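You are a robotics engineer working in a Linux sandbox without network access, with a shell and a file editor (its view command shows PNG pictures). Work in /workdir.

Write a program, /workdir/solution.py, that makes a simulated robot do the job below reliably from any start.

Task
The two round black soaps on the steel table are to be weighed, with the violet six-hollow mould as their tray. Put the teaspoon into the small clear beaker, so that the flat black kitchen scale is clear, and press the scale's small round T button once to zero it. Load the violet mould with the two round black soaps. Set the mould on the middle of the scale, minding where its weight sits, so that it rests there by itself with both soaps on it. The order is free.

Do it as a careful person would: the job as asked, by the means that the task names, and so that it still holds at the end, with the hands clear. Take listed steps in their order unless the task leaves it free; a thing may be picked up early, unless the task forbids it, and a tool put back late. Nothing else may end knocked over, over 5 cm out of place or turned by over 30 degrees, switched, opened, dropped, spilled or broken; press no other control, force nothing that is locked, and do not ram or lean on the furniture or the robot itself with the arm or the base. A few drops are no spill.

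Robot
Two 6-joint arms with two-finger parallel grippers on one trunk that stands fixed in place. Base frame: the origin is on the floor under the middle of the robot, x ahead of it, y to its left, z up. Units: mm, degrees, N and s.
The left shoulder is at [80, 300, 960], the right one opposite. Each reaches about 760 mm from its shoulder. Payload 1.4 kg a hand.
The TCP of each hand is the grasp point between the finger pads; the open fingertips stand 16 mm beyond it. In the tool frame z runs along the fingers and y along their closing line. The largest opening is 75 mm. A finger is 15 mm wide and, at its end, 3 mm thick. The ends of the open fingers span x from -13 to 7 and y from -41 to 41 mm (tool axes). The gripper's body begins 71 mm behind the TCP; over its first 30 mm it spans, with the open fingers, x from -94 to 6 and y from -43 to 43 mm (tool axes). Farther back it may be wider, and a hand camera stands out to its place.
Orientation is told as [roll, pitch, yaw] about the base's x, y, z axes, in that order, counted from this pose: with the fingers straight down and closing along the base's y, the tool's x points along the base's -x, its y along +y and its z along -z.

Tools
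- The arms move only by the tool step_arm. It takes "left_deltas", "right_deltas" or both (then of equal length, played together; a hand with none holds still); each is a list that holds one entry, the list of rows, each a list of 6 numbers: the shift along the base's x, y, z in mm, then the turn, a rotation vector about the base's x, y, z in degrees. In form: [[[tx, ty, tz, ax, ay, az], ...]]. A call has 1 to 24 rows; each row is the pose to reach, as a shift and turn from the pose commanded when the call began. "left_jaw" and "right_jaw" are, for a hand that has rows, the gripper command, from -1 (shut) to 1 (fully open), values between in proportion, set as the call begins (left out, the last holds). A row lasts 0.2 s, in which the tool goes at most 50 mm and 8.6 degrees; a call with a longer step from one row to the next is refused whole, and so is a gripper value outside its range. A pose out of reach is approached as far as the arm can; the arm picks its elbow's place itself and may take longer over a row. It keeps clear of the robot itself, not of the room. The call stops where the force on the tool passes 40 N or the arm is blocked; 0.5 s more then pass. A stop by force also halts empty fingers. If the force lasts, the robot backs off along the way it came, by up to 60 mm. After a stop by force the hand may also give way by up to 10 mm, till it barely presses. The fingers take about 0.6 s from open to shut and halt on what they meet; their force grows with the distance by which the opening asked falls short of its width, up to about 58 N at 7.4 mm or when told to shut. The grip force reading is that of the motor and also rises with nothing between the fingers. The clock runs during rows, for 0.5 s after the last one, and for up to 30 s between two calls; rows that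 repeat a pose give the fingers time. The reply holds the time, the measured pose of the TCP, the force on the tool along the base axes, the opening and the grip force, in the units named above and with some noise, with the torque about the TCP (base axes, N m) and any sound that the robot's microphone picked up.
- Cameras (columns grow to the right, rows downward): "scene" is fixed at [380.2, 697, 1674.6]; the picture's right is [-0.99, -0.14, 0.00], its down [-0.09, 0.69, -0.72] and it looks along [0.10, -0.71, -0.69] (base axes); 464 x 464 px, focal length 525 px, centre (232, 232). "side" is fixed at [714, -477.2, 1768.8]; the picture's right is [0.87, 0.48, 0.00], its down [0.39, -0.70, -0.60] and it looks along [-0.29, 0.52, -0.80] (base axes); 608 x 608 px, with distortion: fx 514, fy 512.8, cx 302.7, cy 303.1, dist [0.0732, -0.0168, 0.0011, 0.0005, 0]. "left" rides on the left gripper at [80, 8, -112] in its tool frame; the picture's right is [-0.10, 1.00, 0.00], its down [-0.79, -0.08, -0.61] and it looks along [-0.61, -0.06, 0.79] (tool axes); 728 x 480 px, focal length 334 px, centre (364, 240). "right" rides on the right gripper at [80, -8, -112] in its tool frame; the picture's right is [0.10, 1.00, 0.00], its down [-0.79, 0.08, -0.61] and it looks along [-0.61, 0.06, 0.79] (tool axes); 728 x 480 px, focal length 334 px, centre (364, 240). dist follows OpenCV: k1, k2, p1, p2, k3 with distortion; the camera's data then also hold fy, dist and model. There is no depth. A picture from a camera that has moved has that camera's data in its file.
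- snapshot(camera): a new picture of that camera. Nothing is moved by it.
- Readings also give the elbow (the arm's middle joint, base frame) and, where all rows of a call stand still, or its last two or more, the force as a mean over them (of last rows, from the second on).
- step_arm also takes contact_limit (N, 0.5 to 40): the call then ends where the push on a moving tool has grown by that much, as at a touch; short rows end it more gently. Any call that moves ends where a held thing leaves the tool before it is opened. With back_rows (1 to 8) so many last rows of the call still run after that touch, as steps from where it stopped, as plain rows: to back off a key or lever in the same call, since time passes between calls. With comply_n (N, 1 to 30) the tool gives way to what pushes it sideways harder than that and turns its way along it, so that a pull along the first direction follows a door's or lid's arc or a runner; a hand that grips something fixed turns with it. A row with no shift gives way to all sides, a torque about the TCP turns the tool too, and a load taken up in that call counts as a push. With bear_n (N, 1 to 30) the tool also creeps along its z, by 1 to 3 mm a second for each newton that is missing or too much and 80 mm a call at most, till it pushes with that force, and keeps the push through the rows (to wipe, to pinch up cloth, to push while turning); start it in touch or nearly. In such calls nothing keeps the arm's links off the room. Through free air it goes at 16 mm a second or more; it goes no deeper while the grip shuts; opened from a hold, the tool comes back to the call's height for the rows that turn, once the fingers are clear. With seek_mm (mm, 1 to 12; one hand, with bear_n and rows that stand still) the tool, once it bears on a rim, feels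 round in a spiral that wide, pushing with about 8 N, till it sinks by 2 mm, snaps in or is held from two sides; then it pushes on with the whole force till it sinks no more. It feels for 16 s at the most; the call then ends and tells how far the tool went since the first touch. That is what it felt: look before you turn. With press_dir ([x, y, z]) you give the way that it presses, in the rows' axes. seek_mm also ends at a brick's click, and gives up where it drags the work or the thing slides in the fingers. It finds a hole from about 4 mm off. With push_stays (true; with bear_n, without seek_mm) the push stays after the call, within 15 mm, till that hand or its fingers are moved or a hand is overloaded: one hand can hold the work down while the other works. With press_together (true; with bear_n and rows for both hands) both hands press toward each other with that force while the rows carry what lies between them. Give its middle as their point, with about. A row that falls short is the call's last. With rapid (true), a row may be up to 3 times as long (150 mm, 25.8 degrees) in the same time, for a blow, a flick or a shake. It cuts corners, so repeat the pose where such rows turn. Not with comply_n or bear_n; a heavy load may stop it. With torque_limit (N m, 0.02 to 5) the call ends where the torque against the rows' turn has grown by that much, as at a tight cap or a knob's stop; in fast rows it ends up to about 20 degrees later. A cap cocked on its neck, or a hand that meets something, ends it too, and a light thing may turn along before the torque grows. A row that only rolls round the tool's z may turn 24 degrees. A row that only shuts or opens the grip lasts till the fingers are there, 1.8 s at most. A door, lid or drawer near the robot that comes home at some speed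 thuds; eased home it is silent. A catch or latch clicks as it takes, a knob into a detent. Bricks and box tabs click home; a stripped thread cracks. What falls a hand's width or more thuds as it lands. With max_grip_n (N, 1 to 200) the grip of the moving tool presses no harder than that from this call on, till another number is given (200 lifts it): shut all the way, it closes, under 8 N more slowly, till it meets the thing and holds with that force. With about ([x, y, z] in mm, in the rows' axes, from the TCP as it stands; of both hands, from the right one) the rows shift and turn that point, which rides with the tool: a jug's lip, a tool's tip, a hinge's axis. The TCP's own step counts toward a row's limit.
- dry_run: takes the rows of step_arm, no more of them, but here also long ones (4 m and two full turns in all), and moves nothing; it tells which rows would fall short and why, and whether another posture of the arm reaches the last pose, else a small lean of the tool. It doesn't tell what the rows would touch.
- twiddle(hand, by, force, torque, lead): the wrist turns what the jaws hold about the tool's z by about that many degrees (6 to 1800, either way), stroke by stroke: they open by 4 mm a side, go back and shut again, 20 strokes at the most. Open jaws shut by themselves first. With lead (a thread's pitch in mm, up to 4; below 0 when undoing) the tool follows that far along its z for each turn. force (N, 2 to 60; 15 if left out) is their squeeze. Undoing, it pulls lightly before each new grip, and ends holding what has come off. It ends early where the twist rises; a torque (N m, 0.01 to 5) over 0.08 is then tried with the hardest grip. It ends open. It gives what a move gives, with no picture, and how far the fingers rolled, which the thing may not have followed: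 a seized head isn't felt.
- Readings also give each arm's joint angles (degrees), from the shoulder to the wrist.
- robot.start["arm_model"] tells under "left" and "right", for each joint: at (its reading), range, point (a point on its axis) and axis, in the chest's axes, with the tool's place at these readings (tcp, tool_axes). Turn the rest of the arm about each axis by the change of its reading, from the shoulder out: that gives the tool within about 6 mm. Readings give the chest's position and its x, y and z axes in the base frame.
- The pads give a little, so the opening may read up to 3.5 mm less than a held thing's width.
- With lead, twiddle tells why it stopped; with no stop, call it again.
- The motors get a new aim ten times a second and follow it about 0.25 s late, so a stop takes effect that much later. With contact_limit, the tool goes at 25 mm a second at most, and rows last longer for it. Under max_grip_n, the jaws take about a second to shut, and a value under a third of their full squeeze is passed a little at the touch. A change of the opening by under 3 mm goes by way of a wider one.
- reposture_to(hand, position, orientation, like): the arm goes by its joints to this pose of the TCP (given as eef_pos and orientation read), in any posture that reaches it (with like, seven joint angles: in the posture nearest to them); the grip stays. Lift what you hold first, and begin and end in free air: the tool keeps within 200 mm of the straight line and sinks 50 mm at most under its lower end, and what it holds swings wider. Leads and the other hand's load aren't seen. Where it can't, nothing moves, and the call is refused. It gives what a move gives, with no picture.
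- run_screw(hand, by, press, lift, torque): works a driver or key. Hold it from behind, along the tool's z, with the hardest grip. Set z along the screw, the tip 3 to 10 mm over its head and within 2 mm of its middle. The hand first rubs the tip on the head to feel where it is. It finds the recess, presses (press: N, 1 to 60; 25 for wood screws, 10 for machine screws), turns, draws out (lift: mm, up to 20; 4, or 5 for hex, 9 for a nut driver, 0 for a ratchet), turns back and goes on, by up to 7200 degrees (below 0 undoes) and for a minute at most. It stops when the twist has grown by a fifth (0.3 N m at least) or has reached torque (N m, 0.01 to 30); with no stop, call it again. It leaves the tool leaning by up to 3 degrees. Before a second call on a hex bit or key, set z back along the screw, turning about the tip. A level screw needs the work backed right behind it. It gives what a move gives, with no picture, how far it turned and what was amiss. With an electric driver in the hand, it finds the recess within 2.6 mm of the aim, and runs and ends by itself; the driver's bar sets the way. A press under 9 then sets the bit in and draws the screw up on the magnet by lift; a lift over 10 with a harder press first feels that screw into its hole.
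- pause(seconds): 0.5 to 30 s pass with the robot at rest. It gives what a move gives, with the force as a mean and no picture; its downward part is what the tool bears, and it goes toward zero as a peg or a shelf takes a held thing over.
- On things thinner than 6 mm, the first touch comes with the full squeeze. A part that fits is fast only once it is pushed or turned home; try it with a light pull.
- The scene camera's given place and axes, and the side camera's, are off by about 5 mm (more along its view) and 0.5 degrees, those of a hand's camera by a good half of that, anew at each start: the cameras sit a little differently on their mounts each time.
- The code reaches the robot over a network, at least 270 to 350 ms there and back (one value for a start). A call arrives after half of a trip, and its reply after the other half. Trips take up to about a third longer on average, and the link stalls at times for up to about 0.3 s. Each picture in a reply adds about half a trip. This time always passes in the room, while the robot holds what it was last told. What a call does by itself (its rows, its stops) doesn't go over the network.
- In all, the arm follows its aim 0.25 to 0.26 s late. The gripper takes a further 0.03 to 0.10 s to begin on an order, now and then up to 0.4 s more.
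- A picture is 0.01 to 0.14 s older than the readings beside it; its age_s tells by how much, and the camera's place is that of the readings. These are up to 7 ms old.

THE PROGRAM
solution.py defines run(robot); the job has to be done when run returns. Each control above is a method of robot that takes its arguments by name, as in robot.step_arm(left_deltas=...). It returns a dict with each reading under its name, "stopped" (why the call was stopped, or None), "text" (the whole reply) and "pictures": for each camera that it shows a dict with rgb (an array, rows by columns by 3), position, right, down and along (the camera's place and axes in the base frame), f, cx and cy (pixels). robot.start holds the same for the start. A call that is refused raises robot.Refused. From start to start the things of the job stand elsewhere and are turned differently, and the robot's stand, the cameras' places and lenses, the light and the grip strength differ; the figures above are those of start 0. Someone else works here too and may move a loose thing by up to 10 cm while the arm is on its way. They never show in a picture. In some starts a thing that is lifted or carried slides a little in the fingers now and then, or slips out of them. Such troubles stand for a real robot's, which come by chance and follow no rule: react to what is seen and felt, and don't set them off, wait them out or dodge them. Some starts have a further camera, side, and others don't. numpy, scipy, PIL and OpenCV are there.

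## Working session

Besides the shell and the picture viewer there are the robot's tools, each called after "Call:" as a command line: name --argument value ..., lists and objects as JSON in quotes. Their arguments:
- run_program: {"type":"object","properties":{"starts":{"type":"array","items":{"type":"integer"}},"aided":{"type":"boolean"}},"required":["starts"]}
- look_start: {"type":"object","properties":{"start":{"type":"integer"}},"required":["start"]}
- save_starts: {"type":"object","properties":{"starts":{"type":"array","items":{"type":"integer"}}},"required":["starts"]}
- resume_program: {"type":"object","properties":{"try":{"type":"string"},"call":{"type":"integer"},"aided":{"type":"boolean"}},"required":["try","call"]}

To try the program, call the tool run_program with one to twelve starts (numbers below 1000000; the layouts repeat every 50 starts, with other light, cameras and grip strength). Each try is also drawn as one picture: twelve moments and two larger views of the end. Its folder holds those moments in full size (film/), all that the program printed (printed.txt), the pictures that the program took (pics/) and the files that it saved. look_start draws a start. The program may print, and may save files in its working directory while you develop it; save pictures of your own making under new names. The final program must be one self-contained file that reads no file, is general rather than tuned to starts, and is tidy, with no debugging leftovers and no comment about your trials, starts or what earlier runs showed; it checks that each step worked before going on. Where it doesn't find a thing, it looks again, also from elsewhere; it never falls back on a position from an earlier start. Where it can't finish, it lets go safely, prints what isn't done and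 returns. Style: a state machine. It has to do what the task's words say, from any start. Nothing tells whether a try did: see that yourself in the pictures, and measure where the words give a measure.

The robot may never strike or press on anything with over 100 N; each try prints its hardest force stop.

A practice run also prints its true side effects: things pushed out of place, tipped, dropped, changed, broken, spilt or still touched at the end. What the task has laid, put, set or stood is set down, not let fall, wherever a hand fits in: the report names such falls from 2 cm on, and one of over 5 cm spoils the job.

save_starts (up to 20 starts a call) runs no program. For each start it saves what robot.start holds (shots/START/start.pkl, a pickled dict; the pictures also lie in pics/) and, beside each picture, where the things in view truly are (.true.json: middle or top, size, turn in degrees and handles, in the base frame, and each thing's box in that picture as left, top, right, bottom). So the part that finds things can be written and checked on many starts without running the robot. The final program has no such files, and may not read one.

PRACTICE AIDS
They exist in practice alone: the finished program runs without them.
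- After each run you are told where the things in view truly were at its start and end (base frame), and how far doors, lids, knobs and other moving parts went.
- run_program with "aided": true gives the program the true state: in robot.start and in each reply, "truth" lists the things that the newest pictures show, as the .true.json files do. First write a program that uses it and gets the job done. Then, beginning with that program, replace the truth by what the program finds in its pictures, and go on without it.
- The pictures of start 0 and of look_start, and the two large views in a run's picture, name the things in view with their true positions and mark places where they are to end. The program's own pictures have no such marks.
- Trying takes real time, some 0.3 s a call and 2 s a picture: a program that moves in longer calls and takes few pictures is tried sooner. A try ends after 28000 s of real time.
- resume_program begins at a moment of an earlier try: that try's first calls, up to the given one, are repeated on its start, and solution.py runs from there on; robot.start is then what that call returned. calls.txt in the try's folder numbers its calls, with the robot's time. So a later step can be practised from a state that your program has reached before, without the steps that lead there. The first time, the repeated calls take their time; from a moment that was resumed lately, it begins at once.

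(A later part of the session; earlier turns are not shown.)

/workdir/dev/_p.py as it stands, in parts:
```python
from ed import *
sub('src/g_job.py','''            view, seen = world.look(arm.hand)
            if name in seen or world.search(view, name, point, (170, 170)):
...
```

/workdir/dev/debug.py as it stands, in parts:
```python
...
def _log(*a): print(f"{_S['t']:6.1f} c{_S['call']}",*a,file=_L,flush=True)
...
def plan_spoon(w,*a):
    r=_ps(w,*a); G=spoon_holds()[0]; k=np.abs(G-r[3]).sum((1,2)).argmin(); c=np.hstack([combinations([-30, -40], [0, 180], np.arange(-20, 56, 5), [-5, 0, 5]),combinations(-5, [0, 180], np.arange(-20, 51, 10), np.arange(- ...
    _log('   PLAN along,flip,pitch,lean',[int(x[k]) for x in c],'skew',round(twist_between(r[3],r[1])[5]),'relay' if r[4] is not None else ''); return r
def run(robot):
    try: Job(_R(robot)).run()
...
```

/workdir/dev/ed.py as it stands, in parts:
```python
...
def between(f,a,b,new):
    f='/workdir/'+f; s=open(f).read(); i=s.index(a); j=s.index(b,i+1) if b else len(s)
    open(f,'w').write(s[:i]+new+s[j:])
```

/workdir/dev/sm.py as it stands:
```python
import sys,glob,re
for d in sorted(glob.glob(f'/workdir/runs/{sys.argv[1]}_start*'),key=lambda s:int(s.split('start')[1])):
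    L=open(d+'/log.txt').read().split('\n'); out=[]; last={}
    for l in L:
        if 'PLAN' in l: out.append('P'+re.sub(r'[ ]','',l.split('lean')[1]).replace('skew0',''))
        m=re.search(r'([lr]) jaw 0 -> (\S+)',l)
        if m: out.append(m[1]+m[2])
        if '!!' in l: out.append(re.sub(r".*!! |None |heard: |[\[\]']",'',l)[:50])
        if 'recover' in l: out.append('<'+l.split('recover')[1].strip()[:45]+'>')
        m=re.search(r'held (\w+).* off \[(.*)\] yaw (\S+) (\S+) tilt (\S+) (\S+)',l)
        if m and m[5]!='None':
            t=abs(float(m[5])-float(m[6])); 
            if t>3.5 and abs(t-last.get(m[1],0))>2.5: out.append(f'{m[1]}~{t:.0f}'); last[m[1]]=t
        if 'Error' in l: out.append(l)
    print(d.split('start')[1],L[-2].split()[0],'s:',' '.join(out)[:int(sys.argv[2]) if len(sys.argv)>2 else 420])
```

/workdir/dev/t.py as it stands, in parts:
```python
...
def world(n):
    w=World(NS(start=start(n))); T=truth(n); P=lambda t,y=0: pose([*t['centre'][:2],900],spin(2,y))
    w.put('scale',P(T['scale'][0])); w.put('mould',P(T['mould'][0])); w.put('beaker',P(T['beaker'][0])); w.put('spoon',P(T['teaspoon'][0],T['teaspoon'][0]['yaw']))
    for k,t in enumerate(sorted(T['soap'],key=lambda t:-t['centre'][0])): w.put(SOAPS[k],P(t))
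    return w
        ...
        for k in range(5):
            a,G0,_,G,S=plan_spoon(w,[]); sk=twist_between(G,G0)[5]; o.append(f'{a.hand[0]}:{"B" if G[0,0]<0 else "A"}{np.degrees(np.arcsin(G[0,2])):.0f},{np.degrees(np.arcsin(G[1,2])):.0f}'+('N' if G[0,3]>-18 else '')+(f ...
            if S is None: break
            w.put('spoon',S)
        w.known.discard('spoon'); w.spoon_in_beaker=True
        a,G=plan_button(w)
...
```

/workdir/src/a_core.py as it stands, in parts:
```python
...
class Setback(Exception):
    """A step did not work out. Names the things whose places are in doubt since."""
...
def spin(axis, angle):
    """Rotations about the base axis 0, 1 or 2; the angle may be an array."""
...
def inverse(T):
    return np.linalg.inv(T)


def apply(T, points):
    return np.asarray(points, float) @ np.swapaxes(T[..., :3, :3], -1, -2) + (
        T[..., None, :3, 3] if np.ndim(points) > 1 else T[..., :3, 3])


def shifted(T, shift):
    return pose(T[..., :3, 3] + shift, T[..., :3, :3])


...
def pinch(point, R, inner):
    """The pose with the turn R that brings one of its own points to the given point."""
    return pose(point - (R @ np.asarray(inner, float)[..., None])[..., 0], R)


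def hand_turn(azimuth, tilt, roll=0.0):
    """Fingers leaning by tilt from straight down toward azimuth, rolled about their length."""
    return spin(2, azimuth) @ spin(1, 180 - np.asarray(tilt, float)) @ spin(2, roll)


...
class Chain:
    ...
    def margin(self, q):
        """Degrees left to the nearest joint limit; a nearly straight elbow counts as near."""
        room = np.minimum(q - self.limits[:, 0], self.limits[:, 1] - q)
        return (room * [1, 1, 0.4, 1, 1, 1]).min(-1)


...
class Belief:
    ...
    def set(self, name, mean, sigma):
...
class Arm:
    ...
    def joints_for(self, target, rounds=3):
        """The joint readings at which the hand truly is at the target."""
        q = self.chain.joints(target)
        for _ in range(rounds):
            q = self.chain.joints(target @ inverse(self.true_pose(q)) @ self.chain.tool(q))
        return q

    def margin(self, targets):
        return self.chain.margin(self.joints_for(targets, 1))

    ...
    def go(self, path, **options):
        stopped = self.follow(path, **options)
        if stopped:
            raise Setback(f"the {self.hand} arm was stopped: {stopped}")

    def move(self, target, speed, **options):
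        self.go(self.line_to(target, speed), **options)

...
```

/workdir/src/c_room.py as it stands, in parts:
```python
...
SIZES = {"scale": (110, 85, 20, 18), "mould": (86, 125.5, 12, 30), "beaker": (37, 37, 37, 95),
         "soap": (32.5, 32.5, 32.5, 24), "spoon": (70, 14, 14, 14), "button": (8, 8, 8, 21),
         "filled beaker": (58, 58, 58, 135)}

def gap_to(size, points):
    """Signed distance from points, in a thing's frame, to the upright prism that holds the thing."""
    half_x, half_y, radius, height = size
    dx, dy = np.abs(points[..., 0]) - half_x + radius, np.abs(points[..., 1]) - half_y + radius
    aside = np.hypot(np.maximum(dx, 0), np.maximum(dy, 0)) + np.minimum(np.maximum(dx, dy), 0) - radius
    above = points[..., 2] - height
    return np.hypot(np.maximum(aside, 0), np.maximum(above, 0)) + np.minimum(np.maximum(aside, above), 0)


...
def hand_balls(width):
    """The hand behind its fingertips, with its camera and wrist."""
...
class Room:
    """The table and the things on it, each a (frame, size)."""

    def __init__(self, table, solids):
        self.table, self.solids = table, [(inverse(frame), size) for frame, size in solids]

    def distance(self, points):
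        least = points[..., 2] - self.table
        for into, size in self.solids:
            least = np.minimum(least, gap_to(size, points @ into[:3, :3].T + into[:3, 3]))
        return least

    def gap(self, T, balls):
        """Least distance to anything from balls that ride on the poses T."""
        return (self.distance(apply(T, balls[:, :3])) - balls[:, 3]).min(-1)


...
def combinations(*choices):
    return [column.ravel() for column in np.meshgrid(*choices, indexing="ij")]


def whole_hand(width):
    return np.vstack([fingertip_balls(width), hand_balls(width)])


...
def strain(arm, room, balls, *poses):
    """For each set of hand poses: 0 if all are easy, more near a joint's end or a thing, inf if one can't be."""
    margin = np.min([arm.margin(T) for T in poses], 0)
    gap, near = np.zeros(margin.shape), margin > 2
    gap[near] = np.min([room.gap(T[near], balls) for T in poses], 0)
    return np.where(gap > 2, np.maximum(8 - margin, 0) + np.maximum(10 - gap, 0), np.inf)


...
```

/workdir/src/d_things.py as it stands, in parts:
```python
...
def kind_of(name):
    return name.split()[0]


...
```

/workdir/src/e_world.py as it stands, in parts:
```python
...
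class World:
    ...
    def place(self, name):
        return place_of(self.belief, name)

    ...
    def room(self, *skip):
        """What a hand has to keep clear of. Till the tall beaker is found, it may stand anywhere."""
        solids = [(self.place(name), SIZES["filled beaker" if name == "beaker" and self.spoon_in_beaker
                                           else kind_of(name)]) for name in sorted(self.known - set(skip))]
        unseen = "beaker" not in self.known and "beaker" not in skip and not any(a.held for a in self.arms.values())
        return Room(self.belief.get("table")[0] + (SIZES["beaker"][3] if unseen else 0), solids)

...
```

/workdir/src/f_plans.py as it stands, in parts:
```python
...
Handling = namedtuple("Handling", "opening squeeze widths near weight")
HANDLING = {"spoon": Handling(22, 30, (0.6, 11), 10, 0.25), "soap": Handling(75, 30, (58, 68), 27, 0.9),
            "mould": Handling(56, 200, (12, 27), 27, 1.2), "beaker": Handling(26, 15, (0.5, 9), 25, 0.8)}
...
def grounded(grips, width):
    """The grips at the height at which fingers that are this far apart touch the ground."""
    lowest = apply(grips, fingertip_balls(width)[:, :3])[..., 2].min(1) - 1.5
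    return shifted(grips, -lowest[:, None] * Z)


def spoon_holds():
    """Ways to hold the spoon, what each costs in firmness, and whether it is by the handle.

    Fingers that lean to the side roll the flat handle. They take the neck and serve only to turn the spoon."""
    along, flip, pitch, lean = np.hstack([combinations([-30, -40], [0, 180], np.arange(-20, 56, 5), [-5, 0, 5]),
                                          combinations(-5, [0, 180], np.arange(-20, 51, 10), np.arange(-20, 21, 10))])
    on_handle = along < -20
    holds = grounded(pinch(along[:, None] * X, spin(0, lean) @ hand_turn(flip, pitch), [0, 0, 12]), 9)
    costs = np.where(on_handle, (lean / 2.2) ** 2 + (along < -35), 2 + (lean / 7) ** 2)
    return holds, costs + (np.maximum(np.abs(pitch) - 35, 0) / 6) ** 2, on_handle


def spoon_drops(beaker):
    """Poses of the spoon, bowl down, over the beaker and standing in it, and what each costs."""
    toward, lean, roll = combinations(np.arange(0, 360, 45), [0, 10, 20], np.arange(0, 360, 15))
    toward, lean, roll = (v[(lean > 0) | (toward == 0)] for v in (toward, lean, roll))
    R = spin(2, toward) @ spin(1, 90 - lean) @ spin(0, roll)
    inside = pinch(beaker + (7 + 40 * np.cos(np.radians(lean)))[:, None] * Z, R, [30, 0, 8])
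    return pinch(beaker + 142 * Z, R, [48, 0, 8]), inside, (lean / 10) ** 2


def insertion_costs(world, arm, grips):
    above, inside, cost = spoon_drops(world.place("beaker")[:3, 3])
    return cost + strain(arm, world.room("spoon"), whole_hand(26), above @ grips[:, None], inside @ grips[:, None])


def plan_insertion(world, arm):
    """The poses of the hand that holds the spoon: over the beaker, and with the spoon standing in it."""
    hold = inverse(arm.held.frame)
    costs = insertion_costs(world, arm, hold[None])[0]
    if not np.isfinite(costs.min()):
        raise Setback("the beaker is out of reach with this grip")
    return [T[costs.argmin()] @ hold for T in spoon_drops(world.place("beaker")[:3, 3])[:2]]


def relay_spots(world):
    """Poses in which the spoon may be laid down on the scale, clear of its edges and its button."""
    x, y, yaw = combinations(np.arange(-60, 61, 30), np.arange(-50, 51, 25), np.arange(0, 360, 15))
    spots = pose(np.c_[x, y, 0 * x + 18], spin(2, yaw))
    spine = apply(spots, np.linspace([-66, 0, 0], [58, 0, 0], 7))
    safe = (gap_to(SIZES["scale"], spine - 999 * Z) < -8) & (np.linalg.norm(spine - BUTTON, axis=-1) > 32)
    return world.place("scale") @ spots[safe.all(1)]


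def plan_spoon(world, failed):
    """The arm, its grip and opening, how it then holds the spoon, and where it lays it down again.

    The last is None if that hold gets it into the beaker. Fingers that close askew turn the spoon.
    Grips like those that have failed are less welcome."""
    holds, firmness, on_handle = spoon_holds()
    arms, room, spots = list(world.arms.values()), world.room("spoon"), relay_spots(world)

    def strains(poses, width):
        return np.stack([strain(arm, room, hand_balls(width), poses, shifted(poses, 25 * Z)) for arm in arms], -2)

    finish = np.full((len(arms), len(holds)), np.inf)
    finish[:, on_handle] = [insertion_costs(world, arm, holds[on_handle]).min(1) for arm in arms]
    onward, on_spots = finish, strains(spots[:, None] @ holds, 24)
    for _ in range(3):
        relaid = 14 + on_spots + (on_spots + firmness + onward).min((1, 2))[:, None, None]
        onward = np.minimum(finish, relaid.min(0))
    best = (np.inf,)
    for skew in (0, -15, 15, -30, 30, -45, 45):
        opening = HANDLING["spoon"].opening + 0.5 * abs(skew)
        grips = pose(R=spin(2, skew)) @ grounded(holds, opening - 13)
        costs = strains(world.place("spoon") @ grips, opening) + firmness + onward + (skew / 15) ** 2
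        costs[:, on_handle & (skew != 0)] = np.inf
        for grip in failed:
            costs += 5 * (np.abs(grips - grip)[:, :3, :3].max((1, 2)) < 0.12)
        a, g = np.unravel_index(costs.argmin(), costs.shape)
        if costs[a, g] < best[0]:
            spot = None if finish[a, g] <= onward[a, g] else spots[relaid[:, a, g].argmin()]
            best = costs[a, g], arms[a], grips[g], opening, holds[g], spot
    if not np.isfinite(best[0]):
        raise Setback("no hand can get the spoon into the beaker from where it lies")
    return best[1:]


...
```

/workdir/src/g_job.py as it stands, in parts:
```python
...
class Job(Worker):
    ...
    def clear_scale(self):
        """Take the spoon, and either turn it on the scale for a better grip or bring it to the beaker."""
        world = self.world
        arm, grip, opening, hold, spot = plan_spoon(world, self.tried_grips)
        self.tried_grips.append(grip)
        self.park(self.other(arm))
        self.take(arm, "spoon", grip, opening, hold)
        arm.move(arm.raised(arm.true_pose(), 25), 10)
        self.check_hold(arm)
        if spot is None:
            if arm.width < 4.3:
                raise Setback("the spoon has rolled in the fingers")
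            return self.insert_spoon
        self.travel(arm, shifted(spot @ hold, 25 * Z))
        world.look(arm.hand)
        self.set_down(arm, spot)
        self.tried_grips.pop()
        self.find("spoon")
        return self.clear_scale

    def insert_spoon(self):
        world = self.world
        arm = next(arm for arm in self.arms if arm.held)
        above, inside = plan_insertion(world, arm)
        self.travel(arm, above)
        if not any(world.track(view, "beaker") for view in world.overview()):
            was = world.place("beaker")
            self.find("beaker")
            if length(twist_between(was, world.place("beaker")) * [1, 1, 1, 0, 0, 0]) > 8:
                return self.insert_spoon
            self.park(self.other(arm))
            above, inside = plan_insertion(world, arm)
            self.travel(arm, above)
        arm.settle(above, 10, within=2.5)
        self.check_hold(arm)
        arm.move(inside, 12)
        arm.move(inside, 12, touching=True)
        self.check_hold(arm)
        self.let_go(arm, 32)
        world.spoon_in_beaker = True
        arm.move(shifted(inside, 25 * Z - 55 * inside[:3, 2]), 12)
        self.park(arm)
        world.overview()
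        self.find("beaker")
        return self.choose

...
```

```bash
cd /workdir/dev; ./p <<'E'
between('src/f_plans.py','def spoon_holds','def relay_spots','''def spoon_holds():
    """Ways to hold the spoon by its handle, and what each costs in firmness."""
    along, flip, pitch, lean = combinations([-20, -30], [0, 180], np.linspace(-20, 55, 11), np.arange(-20, 21, 10))
    holds = grounded(pinch(along[:, None] * X, spin(0, lean) @ hand_turn(flip, pitch), [0, 0, 12]), 9)
    return holds, (lean / 7) ** 2 + (along < -20) * (1.5 + (lean / 12) ** 2) + (np.maximum(pitch - 35, 0) / 6) ** 2


def rolled(hold):
    """The spoon is bent: once it has rolled onto its edge in leaning fingers, its bowl swings aside and up."""
    lean = np.degrees(np.arctan(hold.frame[1, 2] / hold.frame[1, 1]))
    if abs(lean) < 5:
        raise Setback("the spoon has rolled in the fingers")
    pivot = apply(inverse(hold.frame), 12 * Z)
    swing = pinch(pivot, spin(2, -11 * np.sign(lean)) @ spin(1, -6), pivot)
    return hold._replace(frame=hold.frame @ swing, origin=hold.origin @ swing)


def spoon_drops(beaker, holds):
    """For each hold: hand poses with the spoon, bowl down, over the beaker and in it, and what each costs."""
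    toward, lean, roll = combinations(np.arange(0, 360, 45), [0, 10, 20], np.arange(0, 360, 15))
    toward, lean, roll = (v[(lean > 0) | (toward == 0)] for v in (toward, lean, roll))
    R = spin(2, toward) @ spin(1, 90 - lean) @ spin(0, roll)
    inside = pinch(beaker + (7 + 40 * np.cos(np.radians(lean)))[:, None] * Z, R, [30, 0, 8]) @ holds[:, None]
    short_by = np.maximum(apply(holds, 12 * Z)[:, 0] + 28, 0)
    above = pinch(beaker + 142 * Z, R, [48, 0, 8]) @ holds[:, None]
    return above, shifted(inside, short_by[:, None, None] * Z), (lean / 10) ** 2


def insertions(world, arm, holds):
    above, inside, cost = spoon_drops(world.place("beaker")[:3, 3], holds)
    return above, inside, cost + strain(arm, world.room("spoon"), whole_hand(26), above, inside)


def plan_insertion(world, arm):
    """The poses of the hand that holds the spoon: over the beaker, and with the spoon standing in it."""
    above, inside, costs = (each[0] for each in insertions(world, arm, inverse(arm.held.frame)[None]))
    if not np.isfinite(costs.min()):
        raise Setback("the beaker is out of reach with this grip")
    return above[costs.argmin()], inside[costs.argmin()]


''')
sub('src/f_plans.py','holds, firmness, on_handle = spoon_holds()','holds, firmness = spoon_holds()',
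'''    finish = np.full((len(arms), len(holds)), np.inf)
    finish[:, on_handle] = [insertion_costs(world, arm, holds[on_handle]).min(1) for arm in arms]
    onward, on_spots = finish, strains(spots[:, None] @ holds, 24)
    for _ in range(3):
        relaid = 14 + on_spots + (on_spots + firmness + onward).min((1, 2))[:, None, None]
        onward = np.minimum(finish, relaid.min(0))
''','''    finish = np.array([insertions(world, arm, holds)[2].min(1) for arm in arms])
    onward, on_spots = finish, strains(spots[:, None] @ holds, 24)
    for _ in range(3):
        relaid = 12 + on_spots + (on_spots + firmness + onward).min((1, 2))[:, None, None]
        onward = np.minimum(finish, relaid.min(0))
''',
'''firmness + onward + (skew / 15) ** 2
        costs[:, on_handle & (skew != 0)] = np.inf
''','''firmness + (skew / 12) ** 2
        costs += relaid.min(0) if skew else onward
''',
'''None if finish[a, g] <= onward[a, g] else spots''','''None if not skew and finish[a, g] <= onward[a, g] else spots''',
'Handling(22, 30, (0.6, 11)','Handling(22, 15, (0.6, 11)')
sub('src/g_job.py','''                raise Setback("the spoon has rolled in the fingers")
''','''                arm.held = rolled(arm.held)
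''')
between('dev/debug.py','c=np.hstack(','\n    _log(\'   PLAN','c=combinations([-20, -30], [0, 180], np.linspace(-20, 55, 11), np.arange(-20, 21, 10))')
between('dev/t.py',"o.append(f'{a.hand[0]}:",'\n            if S is None','''c=combinations([2,3], [0,1], np.linspace(-20, 55, 11), np.arange(-20, 21, 10)); j=np.abs(spoon_holds()[0]-G).sum((1,2)).argmin(); o.append(f'{a.hand[0]}{c[0][j]}{"BA"[c[1][j]]}{c[2][j]:.0f}'+(f',{c[3][j]}' if c[3][j] else '')+(f's{sk:.0f}' if abs(sk)>1 else ''))''')
between('dev/t.py',"        w.known.discard('spoon')","    except","")
E
time (python3 t.py 0 > /tmp/t0.txt &  python3 t.py 1 > /tmp/t1.txt; wait); cat /tmp/t0.txt; echo; cat /tmp/t1.txt
```

```text
built
0  l2A-20,-10 ;; 2  l2A32,-20 l2A-5,-10 ;; 4  l3B40 ;; 6  l2A48 l2A-5,20 ;; 8  l3B40 ;; 10  l2A40,10 l3A10,20 ;; 12  l2A-5,10 ;; 14  l2B32 l3A-12 ;; 17  l2A-5,10 ;; 19  l2A40,10 l2A-5,20 ;; 21 CROWD l2B40,-10 ;; 23  l2A48,20s-15 l3A10,20 ;; 25  l2A-5,-20 ;; 27  l2A32,-20 l2A-5,-10 ;; 29  l2A-5,-10 ;; 31  l2A40 l2A-5,20 ;; 33  l2A48 l3A10,20 ;; 35  l3B40 ;; 37  l2A40 l2A-5,20 ;; 39  l2B40,-10 ;; 41  l2A-20,20 ;; 43  l2B48,-10 l2A-20,-10 ;; 45  l3B48s15 l3A-20 ;; 47  l2B40 l3A-20 ;; 49 CROWD l3B40s45 l3A-20 ;; 
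1  l2A40,20 l2A-5,10 ;; 3  l2A32,10 l2A-5,20 ;; 5  l3B40 ;; 7  l2B40,10 ;; 9  l2A25 l2A-5,10 ;; 11 CROWD l2B40 ;; 13  l2A-5,20 ;; 15  l2B40 l3A-20 ;; 18  l3A10,-20 ;; 20  l3B32 ;; 22  l3B40 ;; 24  l2B40 l3A-20 ;; 26  l2B48,-20s-30 l2A-12,-20 ;; 28  l2A40 l2A-5,10 ;; 30  r3A-12,-20 ;; 32  l2A40 l3A10,20 ;; 34  l2A-5,20 ;; 36  l2A32 l2A-5,10 ;; 38  l2A-5,20 ;; 40 CROWD l3B40 ;; 42  l3A-20,10 ;; 44  l2A40,10s-15 l3A10,20 ;; 46  l2B32,20 l2A-12,20 ;; 48  l3B40 ;; 
real	1m14.966s
user	2m12.031s
sys	0m9.911s
```

```bash
cd /workdir/dev; cat > t2.py <<'E'
from t import *
for n in (15,47,43,4,6,31):
    w=world(n); arm=w.arms['left']; room=w.room('spoon'); print(n,w.place('beaker')[:2,3])
    for fl,p in ((0,32),(0,40),(0,48),(180,-20),(180,-5)):
        o=[]
        for al in (-20,-30,-40):
            h=grounded(pinch(al*X,hand_turn(fl,p),[0,0,12])[None],9); A,I,c=insertions(w,arm,h); k=c[0].argmin()
            T=w.place('spoon')@h
            o.append(f"{c[0,k]:.0f}(m{arm.margin(A[0,k]):.0f},{arm.margin(I[0,k]):.0f} g{room.gap(I[0,k],whole_hand(26)):.0f}) t{strain(arm,room,hand_balls(22),T,shifted(T,25*Z))[0]:.0f}")
        print('  ',fl,p,*o,sep='  ')
E
python3 t2.py
```

```text
15 [595. 296.]
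    0  32  inf(m-66,-59 g1) t0  inf(m-66,-59 g3) t0  1(m8,9 g10) t0
    0  40  inf(m-65,-57 g3) t0  inf(m-66,-57 g5) t0  1(m8,8 g10) t0
    0  48  inf(m-63,-54 g3) t0  inf(m-64,-54 g5) t0  7(m8,10 g7) t0
    180  -20  8(m16,26 g2) tinf  6(m15,26 g4) tinf  0(m13,25 g14) tinf
    180  -5  7(m30,24 g3) tinf  5(m30,24 g5) tinf  0(m25,27 g11) tinf
47 [609. 299.]
    0  32  inf(m-69,-62 g1) t0  inf(m-70,-62 g3) t0  5(m5,7 g10) t0
    0  40  inf(m-68,-60 g3) t0  inf(m-69,-60 g5) t0  5(m4,8 g10) t0
    0  48  inf(m-66,-57 g3) t0  inf(m-67,-57 g5) t0  9(m6,8 g7) t0
    180  -20  8(m14,24 g2) tinf  6(m12,24 g4) tinf  0(m11,23 g14) tinf
    180  -5  7(m25,28 g3) tinf  5(m24,28 g5) tinf  0(m23,28 g12) tinf
43 [630. 349.]
    0  32  inf(m-75,-68 g1) tinf  inf(m-76,-68 g3) tinf  12(m10,11 g2) tinf
    0  40  inf(m-74,-66 g3) tinf  inf(m-75,-66 g5) tinf  11(m7,14 g4) tinf
    0  48  inf(m-72,-63 g3) t0  inf(m-73,-63 g5) t0  inf(m-74,-64 g15) t0
    180  -20  8(m13,23 g2) tinf  6(m11,23 g4) tinf  0(m10,23 g14) tinf
    180  -5  7(m17,17 g3) tinf  5(m16,17 g5) tinf  0(m15,17 g15) tinf
4 [515. 307.]
    0  32  inf(m-66,-58 g1) tinf  7(m12,12 g3) tinf  0(m12,12 g13) tinf
    0  40  7(m8,12 g3) t3  8(m5,12 g5) t0  1(m13,13 g10) t0
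    0  48  inf(m-55,-47 g3) t0  8(m10,14 g3) t0  1(m13,13 g11) t0
    180  -20  8(m16,21 g2) tinf  6(m15,21 g4) tinf  0(m13,21 g14) tinf
    180  -5  7(m8,8 g3) tinf  5(m8,8 g5) tinf  0(m8,8 g12) tinf
6 [480. 271.]
    0  32  inf(m-67,-58 g1) tinf  7(m9,9 g3) tinf  0(m9,9 g13) tinf
    0  40  7(m10,10 g3) tinf  5(m10,10 g5) tinf  0(m9,10 g15) tinf
    0  48  8(m7,10 g3) tinf  8(m13,12 g3) tinf  1(m11,11 g11) tinf
    180  -20  8(m26,25 g2) tinf  6(m25,25 g4) tinf  0(m24,26 g14) tinf
    180  -5  7(m17,17 g3) tinf  5(m17,17 g5) tinf  0(m17,17 g15) tinf
31 [514. 419.]
    0  32  inf(m-65,-57 g1) tinf  7(m11,13 g3) tinf  0(m8,13 g13) tinf
    0  40  9(m6,12 g3) tinf  10(m3,12 g5) tinf  1(m14,13 g11) tinf
    0  48  inf(m-54,-46 g3) tinf  9(m10,15 g2) tinf  1(m11,13 g11) tinf
    180  -20  8(m13,21 g2) tinf  6(m11,21 g4) tinf  0(m10,21 g14) tinf
    180  -5  7(m24,21 g3) tinf  5(m24,21 g5) tinf  0(m24,22 g15) tinf
```

```bash
cd /workdir/dev; ./p <<'E'
sub('src/c_room.py','''def gap_to(size, points):
    """Signed distance from points, in a thing's frame, to the upright prism that holds the thing."""''','''def gap_to(size, points, wall=np.inf):
    """Signed distance from points, in a thing's frame, to the upright prism that holds it, or to its wall."""''',
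'''    above = points[..., 2] - height
''','''    aside, above = np.maximum(aside, -aside - wall), points[..., 2] - height
''',
'''each a (frame, size)."""''','''each a frame and a kind."""''',
'''[(inverse(frame), size) for frame, size in solids]''','''[(inverse(frame), kind) for frame, kind in solids]''',
'''        for into, size in self.solids:
            least = np.minimum(least, gap_to(size, points @ into[:3, :3].T + into[:3, 3]))
''','''        for into, kind in self.solids:
            wall = 4 if kind == "beaker" else np.inf
            least = np.minimum(least, gap_to(SIZES[kind], points @ into[:3, :3].T + into[:3, 3], wall))
''')
sub('src/e_world.py','''[(self.place(name), SIZES["filled beaker" if name == "beaker" and self.spoon_in_beaker
                                           else kind_of(name)]) for name in sorted(self.known - set(skip))]''',
'''[(self.place(name), "filled beaker" if name == "beaker" and self.spoon_in_beaker else kind_of(name))
                  for name in sorted(self.known - set(skip))]''')
sub('src/f_plans.py','''    toward, lean, roll = combinations(np.arange(0, 360, 45), [0, 10, 20], np.arange(0, 360, 15))
    toward, lean, roll = (v[(lean > 0) | (toward == 0)] for v in (toward, lean, roll))
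''','''    toward, lean, roll = combinations(np.arange(0, 360, 45), [0, 10, 20], np.arange(0, 360, 15))
    toward, lean, roll = (v[(lean > 0) | (toward == 0)] for v in (toward, lean, roll))
''','''np.maximum(apply(holds, 12 * Z)[:, 0] + 28, 0)''','''np.maximum(apply(holds, 12 * Z)[:, 0] + 40, 0) * 0.45''')
E
python3 t2.py | head -24
```

```text
built
15 [595. 296.]
    0  32  inf(m-66,-59 g2) t0  6(m8,9 g5) t0  1(m8,9 g10) t0
    0  40  9(m6,9 g3) t0  6(m9,9 g5) t0  1(m8,8 g10) t0
    0  48  10(m6,9 g3) t0  8(m4,9 g7) t0  7(m8,10 g7) t0
    180  -20  0(m16,26 g14) tinf  0(m15,25 g19) tinf  0(m13,25 g23) tinf
    180  -5  1(m20,28 g11) tinf  0(m30,24 g12) tinf  0(m25,27 g11) tinf
47 [609. 299.]
    0  32  inf(m-69,-62 g2) t0  8(m6,7 g5) t0  5(m5,7 g10) t0
    0  40  inf(m-68,-60 g6) t0  8(m6,8 g5) t0  5(m4,8 g10) t0
    0  48  inf(m-66,-57 g10) t0  inf(m-67,-58 g16) t0  9(m6,8 g7) t0
    180  -20  0(m14,24 g14) tinf  0(m12,24 g19) tinf  0(m11,23 g23) tinf
    180  -5  1(m18,26 g11) tinf  0(m29,25 g12) tinf  0(m23,28 g12) tinf
43 [630. 349.]
    0  32  inf(m-75,-68 g2) tinf  inf(m-76,-69 g7) tinf  12(m10,11 g2) tinf
    0  40  inf(m-74,-66 g6) tinf  inf(m-75,-66 g12) tinf  11(m7,14 g4) tinf
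    0  48  inf(m-72,-63 g10) t0  inf(m-73,-63 g16) t0  inf(m-74,-64 g21) t0
    180  -20  0(m13,23 g14) tinf  0(m11,23 g19) tinf  0(m10,23 g23) tinf
    180  -5  1(m10,21 g11) tinf  0(m16,17 g12) tinf  0(m15,17 g18) tinf
4 [515. 307.]
    0  32  7(m13,14 g4) tinf  2(m12,14 g9) tinf  0(m12,12 g13) tinf
    0  40  3(m9,11 g8) t3  2(m14,15 g9) t0  1(m13,13 g10) t0
    0  48  4(m12,14 g7) t0  1(m9,14 g10) t0  1(m13,13 g13) t0
    180  -20  0(m16,21 g14) tinf  0(m15,21 g19) tinf  0(m13,21 g23) tinf
    180  -5  1(m28,24 g11) tinf  0(m25,20 g12) tinf  0(m8,8 g12) tinf
```

```bash
cd /workdir/dev; ./p <<'E'
between('src/f_plans.py','def spoon_holds','def rolled','''def spoon_holds():
    """Ways to hold the spoon by its handle, and what each costs in firmness.

    The handle's end lies so low that fingers which lean to the side hardly catch it."""
    along, flip, pitch, lean = combinations([-20, -30, -40], [0, 180], np.linspace(-20, 55, 11), np.arange(-20, 21, 10))
    holds = grounded(pinch(along[:, None] * X, spin(0, lean) @ hand_turn(flip, pitch), [0, 0, 12]), 9)
    low = ((along + 20) / 20) ** 2
    return holds, 2 * low + (1 + 2 * low) * (lean / 7) ** 2 + (np.maximum(pitch - 35, 0) / 6) ** 2


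''')
sub('dev/debug.py','combinations([-20, -30], [0','combinations([-20, -30, -40], [0')
sub('dev/t.py','combinations([2,3],','combinations([2,3,4],')
sub('src/g_job.py','''        arm.move(shifted(inside, 25 * Z - 55 * inside[:3, 2]), 12)
''','''        arm.go(arm.joints_for(shifted(inside, [[0, 0, 8], [0, 0, 16], *np.linspace(18 * Z, 28 * Z - 55 * inside[:3, 2], 5)])))
''')
E
time (python3 t.py 0 > /tmp/t0.txt &  python3 t.py 1 > /tmp/t1.txt; wait); cat /tmp/t0.txt; echo; cat /tmp/t1.txt
```

```text
built
0  l2A-20,-10 ;; 2  l2A32,-20 l2A-20,-10 ;; 4  l4B40 ;; 6  l2A48 l3A10,10 ;; 8  l4B40 ;; 10  l2A40,10 l2A10,20 ;; 12  l2A-20,10 ;; 14  l2B32 l2A-20 ;; 17  l2A-5,10 ;; 19  l2A40,10 l3A10,10 ;; 21 CROWD l4B32 ;; 23  l2A48,20s-15 l3A10,20 ;; 25  l2A-12,-20 ;; 27  l2A32,-20 l2A-20,-10 ;; 29  l2A-20,-10 ;; 31  l2A40 l2A2,10 ;; 33  l2A48 l2A10,20 ;; 35  l3B40 ;; 37  l2A40 l3A10,10 ;; 39  l4B32 ;; 41  l2A-20,20 ;; 43  l2B48,-10 l2A-20,-10 ;; 45  l3B48,10 ;; 47  l4B32 ;; 49 CROWD l4B40s45 l3A-20 ;; 
1  l2A40,20 l2A-12,10 ;; 3  l4A40 r2A-12,-20 ;; 5  l3B40 ;; 7  l2B40,10 ;; 9  l2A10,10 ;; 11 CROWD l4B32 ;; 13  l2A-5,20 ;; 15  l4B32 ;; 18  r2B40 l2A-20,-10 ;; 20  l4B32 ;; 22  l4B32 ;; 24  l3B32,10 ;; 26  r4B55s-30 l2A-20,-20 ;; 28  l2A40 l2A-5,10 ;; 30  r3A-12,-20 ;; 32  l2B2,20s30 l2A-20 ;; 34  l2A-20,20 ;; 36  l2A32 l2A-5,10 ;; 38  l2A-12,20 ;; 40 CROWD l3B40 ;; 42  l2A-20,10 ;; 44  l2A40,10s-15 l3A10,20 ;; 46  l4B32 ;; 48  l3B40 ;; 
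real	1m55.697s
user	3m22.589s
sys	0m12.379s
```

Call:
run_program --starts '[26,23,3,10,30,41,44,49,2,17]' --aided true

```text
start 26: the program ran to its end; ended at 410 s after 209 calls; force stops 0; side effects: none; picture: runs/024_start26/film.png
truly, at the start (base frame, mm): teaspoon middle [673.0, 32.0, 925.0], turned 46.0 degrees; lab beaker middle [676.0, 227.0, 947.0], turned 130.0 degrees; kitchen scale tare button middle [534.0, -5.0, 919.0], slid to -0.0 (shut 0.0, open 2.0); round charcoal soap middle [530.0, -380.0, 912.0], turned -90.0 degrees; left violet soap mould middle [570.0, -180.0, 915.0], turned 0.0 degrees; round charcoal soap middle [650.0, -380.0, 912.0], turned -90.0 degrees; kitchen scale pan top [638.0, 50.0, 918.0], turned -90.0 degrees; kitchen scale middle [620.0, 50.0, 909.0], turned -90.0 degrees; splash goggles middle [816.0, 441.0, 919.0], turned -87.0 degrees
truly, at the end (base frame, mm): teaspoon middle [681.0, 33.0, 925.0], turned 51.0 degrees; lab beaker middle [762.0, 224.0, 947.0], turned 130.0 degrees; kitchen scale tare button middle [534.0, -5.0, 919.0], slid to -0.0 (shut 0.0, open 2.0); round charcoal soap middle [530.0, -380.0, 912.0], turned -90.0 degrees; left violet soap mould middle [570.0, -180.0, 915.0], turned 0.0 degrees; round charcoal soap middle [650.0, -380.0, 912.0], turned -90.0 degrees; kitchen scale pan top [638.0, 50.0, 918.0], turned -90.0 degrees; kitchen scale middle [620.0, 50.0, 909.0], turned -90.0 degrees; jug of lye solution middle [890.0, 250.0, 972.0], turned 110.0 degrees; splash goggles middle [816.0, 441.0, 919.0], turned -87.0 degrees
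truly, parts that move: kitchen scale tare button slides from 0 (shut) to 2 (open) mm: -0 at the start, -0 to -0 on the way, -0 at the end; blender's run key slides from 0 (shut) to 2 (open) mm: -0 at the start, -0 to -0 on the way, -0 at the end
clear_scale: the spoon is not held well (0.2 mm)
clear_scale: the spoon is not where it was
clear_scale: the spoon is not where it was
clear_scale: the spoon is not held well (0.3 mm)
clear_scale: the spoon is not held well (0.1 mm)
clear_scale: the spoon is not where it was
clear_scale: the spoon is not held well (0.0 mm)
clear_scale: the spoon is not held well (0.0 mm)
not done

start 23: the program ran to its end; ended at 441 s after 258 calls; force stops 0; side effects: none; picture: runs/024_start23/film.png
truly, at the start (base frame, mm): teaspoon middle [673.0, 145.0, 925.0], turned -138.0 degrees; lab beaker middle [688.0, 333.0, 947.0], turned 43.0 degrees; kitchen scale tare button middle [534.0, 95.0, 919.0], slid to -0.0 (shut 0.0, open 2.0); round charcoal soap middle [530.0, -280.0, 912.0], turned -90.0 degrees; left violet soap mould middle [570.0, -80.0, 915.0], turned 0.0 degrees; round charcoal soap middle [650.0, -280.0, 912.0], turned -90.0 degrees; kitchen scale pan top [638.0, 150.0, 918.0], turned -90.0 degrees; kitchen scale middle [620.0, 150.0, 909.0], turned -90.0 degrees
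truly, at the end (base frame, mm): teaspoon middle [708.0, 334.0, 969.0], turned 176.0 degrees; lab beaker middle [688.0, 333.0, 947.0], turned 43.0 degrees; kitchen scale tare button middle [534.0, 95.0, 919.0], slid to -0.0 (shut 0.0, open 2.0); round charcoal soap middle [657.0, 110.0, 960.0], turned -68.0 degrees; left violet soap mould middle [645.0, 147.0, 933.0], turned 5.0 degrees; round charcoal soap middle [652.0, 188.0, 960.0], turned -67.0 degrees; kitchen scale pan top [638.0, 150.0, 918.0], turned -90.0 degrees; kitchen scale middle [620.0, 150.0, 909.0], turned -90.0 degrees
truly, parts that move: kitchen scale tare button slides from 0 (shut) to 2 (open) mm: -0 at the start, -0 to -0 on the way, -0 at the end; induction plate heat dial turns from 210 (shut) to 0 (open) degrees: 210 at the start, 210 to 210 on the way, 210 at the end
insert_spoon: the left arm was stopped: stopped in row 13 (left hand): the held thing left the tool; the commanded pose is now the measured one
clear_scale: the spoon is not where it was
done

start 3: the program ran to its end; ended at 383 s after 247 calls; force stops 0; side effects: none; picture: runs/024_start3/film.png
truly, at the start (base frame, mm): teaspoon middle [556.0, 98.0, 925.0], turned -174.0 degrees; lab beaker middle [467.0, 223.0, 947.0], turned -140.0 degrees; kitchen scale tare button middle [484.0, -5.0, 919.0], slid to -0.0 (shut 0.0, open 2.0); round charcoal soap middle [480.0, -380.0, 912.0], turned -90.0 degrees; left violet soap mould middle [520.0, -180.0, 915.0], turned 0.0 degrees; round charcoal soap middle [600.0, -380.0, 912.0], turned -90.0 degrees; kitchen scale pan top [588.0, 50.0, 918.0], turned -90.0 degrees; kitchen scale middle [570.0, 50.0, 909.0], turned -90.0 degrees
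truly, at the end (base frame, mm): teaspoon middle [507.0, 234.0, 971.0], turned -69.0 degrees; lab beaker middle [513.0, 214.0, 947.0], turned -140.0 degrees; kitchen scale tare button middle [484.0, -5.0, 919.0], slid to -0.0 (shut 0.0, open 2.0); round charcoal soap middle [611.0, 21.0, 960.0], turned -91.0 degrees; left violet soap mould middle [594.0, 57.0, 933.0], turned 14.0 degrees; round charcoal soap middle [588.0, 95.0, 960.0], turned -49.0 degrees; kitchen scale pan top [588.0, 50.0, 918.0], turned -90.0 degrees; kitchen scale middle [570.0, 50.0, 909.0], turned -90.0 degrees
truly, parts that move: kitchen scale tare button slides from 0 (shut) to 2 (open) mm: -0 at the start, -0 to -0 on the way, -0 at the end
load_soap: the right arm was stopped: stopped in row 13 (right hand): the held thing left the tool; the commanded pose is now the measured one
done

start 10: the program ran to its end; ended at 291 s after 196 calls; force stops 0; side effects: none; picture: runs/024_start10/film.png
truly, at the start (base frame, mm): teaspoon middle [596.0, 73.0, 925.0], turned -169.0 degrees; lab beaker middle [612.0, 354.0, 947.0], turned 35.0 degrees; kitchen scale tare button middle [534.0, 45.0, 919.0], slid to -0.0 (shut 0.0, open 2.0); round charcoal soap middle [530.0, -330.0, 912.0], turned -90.0 degrees; left violet soap mould middle [570.0, -130.0, 915.0], turned 0.0 degrees; round charcoal soap middle [650.0, -330.0, 912.0], turned -90.0 degrees; kitchen scale pan top [638.0, 100.0, 918.0], turned -90.0 degrees; kitchen scale middle [620.0, 100.0, 909.0], turned -90.0 degrees; splash goggles middle [816.0, 491.0, 919.0], turned -87.0 degrees
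truly, at the end (base frame, mm): teaspoon middle [619.0, 361.0, 964.0], turned -141.0 degrees; lab beaker middle [612.0, 355.0, 947.0], turned 35.0 degrees; kitchen scale tare button middle [534.0, 45.0, 919.0], slid to -0.0 (shut 0.0, open 2.0); round charcoal soap middle [654.0, 61.0, 960.0], turned -53.0 degrees; left violet soap mould middle [636.0, 97.0, 933.0], turned 9.0 degrees; round charcoal soap middle [638.0, 138.0, 960.0], turned -56.0 degrees; kitchen scale pan top [638.0, 100.0, 918.0], turned -90.0 degrees; kitchen scale middle [620.0, 100.0, 909.0], turned -90.0 degrees
truly, parts that move: kitchen scale tare button slides from 0 (shut) to 2 (open) mm: -0 at the start, -0 to -0 on the way, -0 at the end; blender's run key slides from 0 (shut) to 2 (open) mm: -0 at the start, -0 to -0 on the way, -0 at the end
done

start 30: the program ran to its end; ended at 348 s after 211 calls; force stops 0; side effects: none; picture: runs/024_start30/film.png
truly, at the start (base frame, mm): teaspoon middle [565.0, 44.0, 925.0], turned 90.0 degrees; lab beaker middle [528.0, 277.0, 947.0], turned 66.0 degrees; kitchen scale tare button middle [534.0, -5.0, 919.0], slid to -0.0 (shut 0.0, open 2.0); round charcoal soap middle [530.0, -380.0, 912.0], turned -90.0 degrees; left violet soap mould middle [570.0, -180.0, 915.0], turned 0.0 degrees; round charcoal soap middle [650.0, -380.0, 912.0], turned -90.0 degrees; kitchen scale pan top [638.0, 50.0, 918.0], turned -90.0 degrees; kitchen scale middle [620.0, 50.0, 909.0], turned -90.0 degrees
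truly, at the end (base frame, mm): teaspoon middle [522.0, 270.0, 962.0], turned 48.0 degrees; lab beaker middle [528.0, 277.0, 947.0], turned 66.0 degrees; kitchen scale tare button middle [534.0, -5.0, 919.0], slid to -0.0 (shut 0.0, open 2.0); round charcoal soap middle [657.0, 8.0, 960.0], turned -58.0 degrees; left violet soap mould middle [636.0, 53.0, 933.0], turned 15.0 degrees; round charcoal soap middle [633.0, 93.0, 960.0], turned -45.0 degrees; kitchen scale pan top [638.0, 50.0, 918.0], turned -90.0 degrees
truly, parts that move: kitchen scale tare button slides from 0 (shut) to 2 (open) mm: -0 at the start, -0 to -0 on the way, -0 at the end
clear_scale: the fingers do not get down round the spoon
clear_scale: the spoon is not held well (0.0 mm)
done

start 41: the program ran to its end; ended at 274 s after 190 calls; force stops 0; side effects: none; picture: runs/024_start41/film.png
truly, at the start (base frame, mm): teaspoon middle [596.0, 32.0, 925.0], turned -94.0 degrees; lab beaker middle [565.0, 299.0, 947.0], turned -91.0 degrees; kitchen scale tare button middle [434.0, -5.0, 919.0], slid to -0.0 (shut 0.0, open 2.0); round charcoal soap middle [430.0, -380.0, 912.0], turned -90.0 degrees; left violet soap mould middle [470.0, -180.0, 915.0], turned 0.0 degrees; round charcoal soap middle [550.0, -380.0, 912.0], turned -90.0 degrees; kitchen scale pan top [538.0, 50.0, 918.0], turned -90.0 degrees; kitchen scale middle [520.0, 50.0, 909.0], turned -90.0 degrees; splash goggles middle [716.0, 441.0, 919.0], turned -87.0 degrees
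truly, at the end (base frame, mm): teaspoon middle [583.0, 308.0, 971.0], turned -164.0 degrees; lab beaker middle [565.0, 299.0, 947.0], turned -91.0 degrees; round charcoal soap middle [553.0, 18.0, 960.0], turned -42.0 degrees; left violet soap mould middle [535.0, 53.0, 933.0], turned 10.0 degrees; round charcoal soap middle [538.0, 94.0, 960.0], turned -50.0 degrees; kitchen scale pan top [538.0, 50.0, 918.0], turned -90.0 degrees; kitchen scale middle [520.0, 50.0, 909.0], turned -90.0 degrees; splash goggles middle [716.0, 441.0, 919.0], turned -87.0 degrees
truly, parts that move: kitchen scale tare button slides from 0 (shut) to 2 (open) mm: -0 at the start, -0 to -0 on the way, -0 at the end; induction plate heat dial turns from 210 (shut) to 0 (open) degrees: 210 at the start, 210 to 210 on the way, 210 at the end
clear_scale: the fingers do not get down round the spoon
done

start 44: the program ran to its end; ended at 288 s after 187 calls; force stops 0; side effects: none; picture: runs/024_start44/film.png
truly, at the start (base frame, mm): teaspoon middle [611.0, 154.0, 925.0], turned -132.0 degrees; lab beaker middle [586.0, 444.0, 947.0], turned 56.0 degrees; kitchen scale tare button middle [534.0, 95.0, 919.0], slid to -0.0 (shut 0.0, open 2.0); round charcoal soap middle [530.0, -280.0, 912.0], turned -90.0 degrees; left violet soap mould middle [570.0, -80.0, 915.0], turned 0.0 degrees; round charcoal soap middle [650.0, -280.0, 912.0], turned -90.0 degrees; kitchen scale pan top [638.0, 150.0, 918.0], turned -90.0 degrees; kitchen scale middle [620.0, 150.0, 909.0], turned -90.0 degrees
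truly, at the end (base frame, mm): teaspoon middle [591.0, 452.0, 964.0], turned -120.0 degrees; lab beaker middle [586.0, 444.0, 947.0], turned 56.0 degrees; kitchen scale tare button middle [534.0, 95.0, 919.0], slid to -0.0 (shut 0.0, open 2.0); round charcoal soap middle [651.0, 111.0, 960.0], turned -58.0 degrees; left violet soap mould middle [634.0, 149.0, 933.0], turned 10.0 degrees; round charcoal soap middle [636.0, 189.0, 960.0], turned -55.0 degrees; kitchen scale pan top [638.0, 150.0, 918.0], turned -90.0 degrees; kitchen scale middle [620.0, 150.0, 909.0], turned -90.0 degrees
truly, parts that move: kitchen scale tare button slides from 0 (shut) to 2 (open) mm: -0 at the start, -0 to -0 on the way, -0 at the end; blender's run key slides from 0 (shut) to 2 (open) mm: -0 at the start, -0 to -0 on the way, -0 at the end
done

start 49: the program ran to its end; ended at 472 s after 286 calls; force stops 0; side effects: none; picture: runs/024_start49/film.png
truly, at the start (base frame, mm): teaspoon middle [617.0, 72.0, 925.0], turned -103.0 degrees; lab beaker middle [589.0, 212.0, 947.0], turned -67.0 degrees; kitchen scale tare button middle [484.0, -5.0, 919.0], slid to -0.0 (shut 0.0, open 2.0); round charcoal soap middle [480.0, -380.0, 912.0], turned -90.0 degrees; left violet soap mould middle [520.0, -180.0, 915.0], turned 0.0 degrees; round charcoal soap middle [600.0, -380.0, 912.0], turned -90.0 degrees; kitchen scale pan top [588.0, 50.0, 918.0], turned -90.0 degrees; kitchen scale middle [570.0, 50.0, 909.0], turned -90.0 degrees
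truly, at the end (base frame, mm): teaspoon middle [600.0, 228.0, 964.0], turned 174.0 degrees; lab beaker middle [591.0, 231.0, 947.0], turned -66.0 degrees; kitchen scale tare button middle [484.0, -5.0, 919.0], slid to -0.0 (shut 0.0, open 2.0); round charcoal soap middle [604.0, 19.0, 960.0], turned -36.0 degrees; left violet soap mould middle [588.0, 56.0, 933.0], turned 10.0 degrees; round charcoal soap middle [585.0, 94.0, 960.0], turned -52.0 degrees; kitchen scale pan top [588.0, 50.0, 918.0], turned -90.0 degrees; kitchen scale middle [570.0, 50.0, 909.0], turned -90.0 degrees
truly, parts that move: kitchen scale tare button slides from 0 (shut) to 2 (open) mm: -0 at the start, -0 to -0 on the way, -0 at the end; induction plate heat dial turns from 210 (shut) to 0 (open) degrees: 210 at the start, 210 to 210 on the way, 210 at the end
clear_scale: the spoon is not where it was
insert_spoon: the left arm was stopped: stopped in row 7 (left hand): the held thing left the tool; the commanded pose is now the measured one
load_soap: the right arm was stopped: stopped in row 8 (right hand): the held thing left the tool; the commanded pose is now the measured one
load_soap: the right arm was stopped: stopped in row 8 (right hand): the held thing left the tool; the commanded pose is now the measured one
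done

start 2: the program ran to its end; ended at 384 s after 247 calls; force stops 0; side effects: none; picture: runs/024_start2/film.png
truly, at the start (base frame, mm): teaspoon middle [622.0, 128.0, 925.0], turned 119.0 degrees; lab beaker middle [452.0, 356.0, 947.0], turned -168.0 degrees; kitchen scale tare button middle [484.0, 45.0, 919.0], slid to -0.0 (shut 0.0, open 2.0); round charcoal soap middle [480.0, -330.0, 912.0], turned -90.0 degrees; left violet soap mould middle [520.0, -130.0, 915.0], turned 0.0 degrees; round charcoal soap middle [600.0, -330.0, 912.0], turned -90.0 degrees; kitchen scale pan top [588.0, 100.0, 918.0], turned -90.0 degrees; kitchen scale middle [570.0, 100.0, 909.0], turned -90.0 degrees
truly, at the end (base frame, mm): teaspoon middle [457.0, 358.0, 964.0], turned 171.0 degrees; lab beaker middle [450.0, 359.0, 947.0], turned -169.0 degrees; kitchen scale tare button middle [484.0, 45.0, 919.0], slid to -0.0 (shut 0.0, open 2.0); round charcoal soap middle [600.0, 62.0, 960.0], turned -51.0 degrees; left violet soap mould middle [585.0, 100.0, 933.0], turned 10.0 degrees; round charcoal soap middle [588.0, 142.0, 960.0], turned -53.0 degrees; kitchen scale pan top [588.0, 100.0, 918.0], turned -90.0 degrees; kitchen scale middle [570.0, 100.0, 909.0], turned -90.0 degrees
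truly, parts that move: kitchen scale tare button slides from 0 (shut) to 2 (open) mm: -0 at the start, -0 to -0 on the way, -0 at the end
insert_spoon: the beaker is out of reach with this grip
done

start 17: the program ran to its end; ended at 267 s after 173 calls; force stops 0; side effects: none; picture: runs/024_start17/film.png
truly, at the start (base frame, mm): teaspoon middle [559.0, 127.0, 925.0], turned -87.0 degrees; lab beaker middle [525.0, 290.0, 947.0], turned -82.0 degrees; kitchen scale tare button middle [484.0, 45.0, 919.0], slid to -0.0 (shut 0.0, open 2.0); round charcoal soap middle [480.0, -330.0, 912.0], turned -90.0 degrees; left violet soap mould middle [520.0, -130.0, 915.0], turned 0.0 degrees; round charcoal soap middle [600.0, -330.0, 912.0], turned -90.0 degrees; kitchen scale pan top [588.0, 100.0, 918.0], turned -90.0 degrees; kitchen scale middle [570.0, 100.0, 909.0], turned -90.0 degrees
truly, at the end (base frame, mm): teaspoon middle [531.0, 282.0, 964.0], turned 127.0 degrees; lab beaker middle [525.0, 290.0, 947.0], turned -82.0 degrees; kitchen scale tare button middle [484.0, 45.0, 919.0], slid to -0.0 (shut 0.0, open 2.0); round charcoal soap middle [602.0, 62.0, 960.0], turned -54.0 degrees; left violet soap mould middle [585.0, 99.0, 933.0], turned 9.0 degrees; round charcoal soap middle [588.0, 141.0, 960.0], turned -54.0 degrees; kitchen scale pan top [588.0, 100.0, 918.0], turned -90.0 degrees; kitchen scale middle [570.0, 100.0, 909.0], turned -90.0 degrees
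truly, parts that move: kitchen scale tare button slides from 0 (shut) to 2 (open) mm: -0 at the start, -0 to -0 on the way, -0 at the end
load_soap: the soap 1 is not where it was
done
```

```bash
cd /workdir; python3 dev/sm.py 024 500 | sed 's/<the spoon is not where it was>/<NW>/g; s/the spoon is not held well/NH/g; s/relay/R/g'
```

```text
2 384.1 s: P[-20,180,40,-20]R l2.0 spoon~70 P[-20,180,10,-20] l1.9 <the beaker is out of reach with this grip> spoon~65 P[-20,180,40,0]R l6.8 P[-20,180,-5,20] l2.0 spoon~12 l0.7 click r63.0 r63.1 l18.8
3 383.1 s: l4.8 P[-40,180,40,0]R l8.0 P[-20,180,-12,-20] r1.9 spoon~68 spoon~12 l0.0 click r62.5 r62.5 stopped in row 13 (right hand): the held thing lef <the right arm was stopped: stopped in row 13 > r62.6 r19.1 mould~4
10 291.1 s: P[-20,180,40,10]R l1.9 spoon~74 P[-20,180,10,20] l6.8 spoon~21 l0.1 click r63.0 r62.8 l18.4
17 266.8 s: P[-20,180,-5,10] l6.6 spoon~5 l0.0 click r63.2 <the soap 1 is not where it was> r62.3 l19.1
23 440.6 s: P[-20,180,47,20]skew-15R l1.9 spoon~62 spoon~67 P[-30,180,17,20] l6.6 spoon~16 stopped in row 13 (left hand): the held thing left spoon~19 <the left arm was stopped: stopped in row 13 (> P[-20,180,47,0]R <NW> P[-20,180,47,0]skew-15R l6.3 P[-20,180,2,20] l5.7 spoon~13 l0.0 click r63.0 r63.4 l19.1
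26 409.9 s: P[-40,0,55,0]skew-30R r0.2 <NH (0.2 mm)> P[-20,0,47,-20]skew-30R <NW> P[-30,0,47,-10]skew-45R <NW> P[-20,0,47,-20]skew-45R l0.3 <NH (0.3 mm)> spoon~12 P[-40,0,55,0]skew-45R l0.1 <NH (0.1 mm)> P[-20,0,47,-20]skew-45R <NW> P[-40,0,55,10]skew-45R r0.0 <NH (0.0 mm)> P[-40,0,55,0]skew-45R r0.0 <
30 347.6 s: P[-30,180,-20,-20] <the fingers do not get down round the spoon> P[-40,0,40,0]skew-30R r0.0 <NH (0.0 mm)> P[-30,180,-20,-20] r6.3 spoon~11 spoon~7 l0.0 click r62.7 r62.6 r18.7
41 274.2 s: P[-20,180,-20,20] <the fingers do not get down round the spoon> P[-20,180,-12,20] l2.2 spoon~63 spoon~12 l0.1 click r62.7 r63.1 r18.5
44 287.7 s: P[-20,0,2,20]skew15R l2.3 spoon~63 spoon~67 P[-20,180,-20,10] l7.0 spoon~12 l0.3 click r62.9 r63.3 l18.2
49 471.3 s: l5.9 P[-40,0,40,0]skew45R <NW> P[-20,180,-5,20] l6.4 spoon~17 stopped in row 7 (left hand): the held thing left  <the left arm was stopped: stopped in row 7 (l> P[-20,180,2,20] l2.0 spoon~64 spoon~21 l0.0 click r62.4 r63.2 stopped in row 8 (right hand): the held thing left <the right arm was stopped: stopped in row 8 (> r62.4 stopped in row 8 (right hand): the held thing left <the right arm was stopped: stopped in row 8 (> r63.0 r18.9
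```

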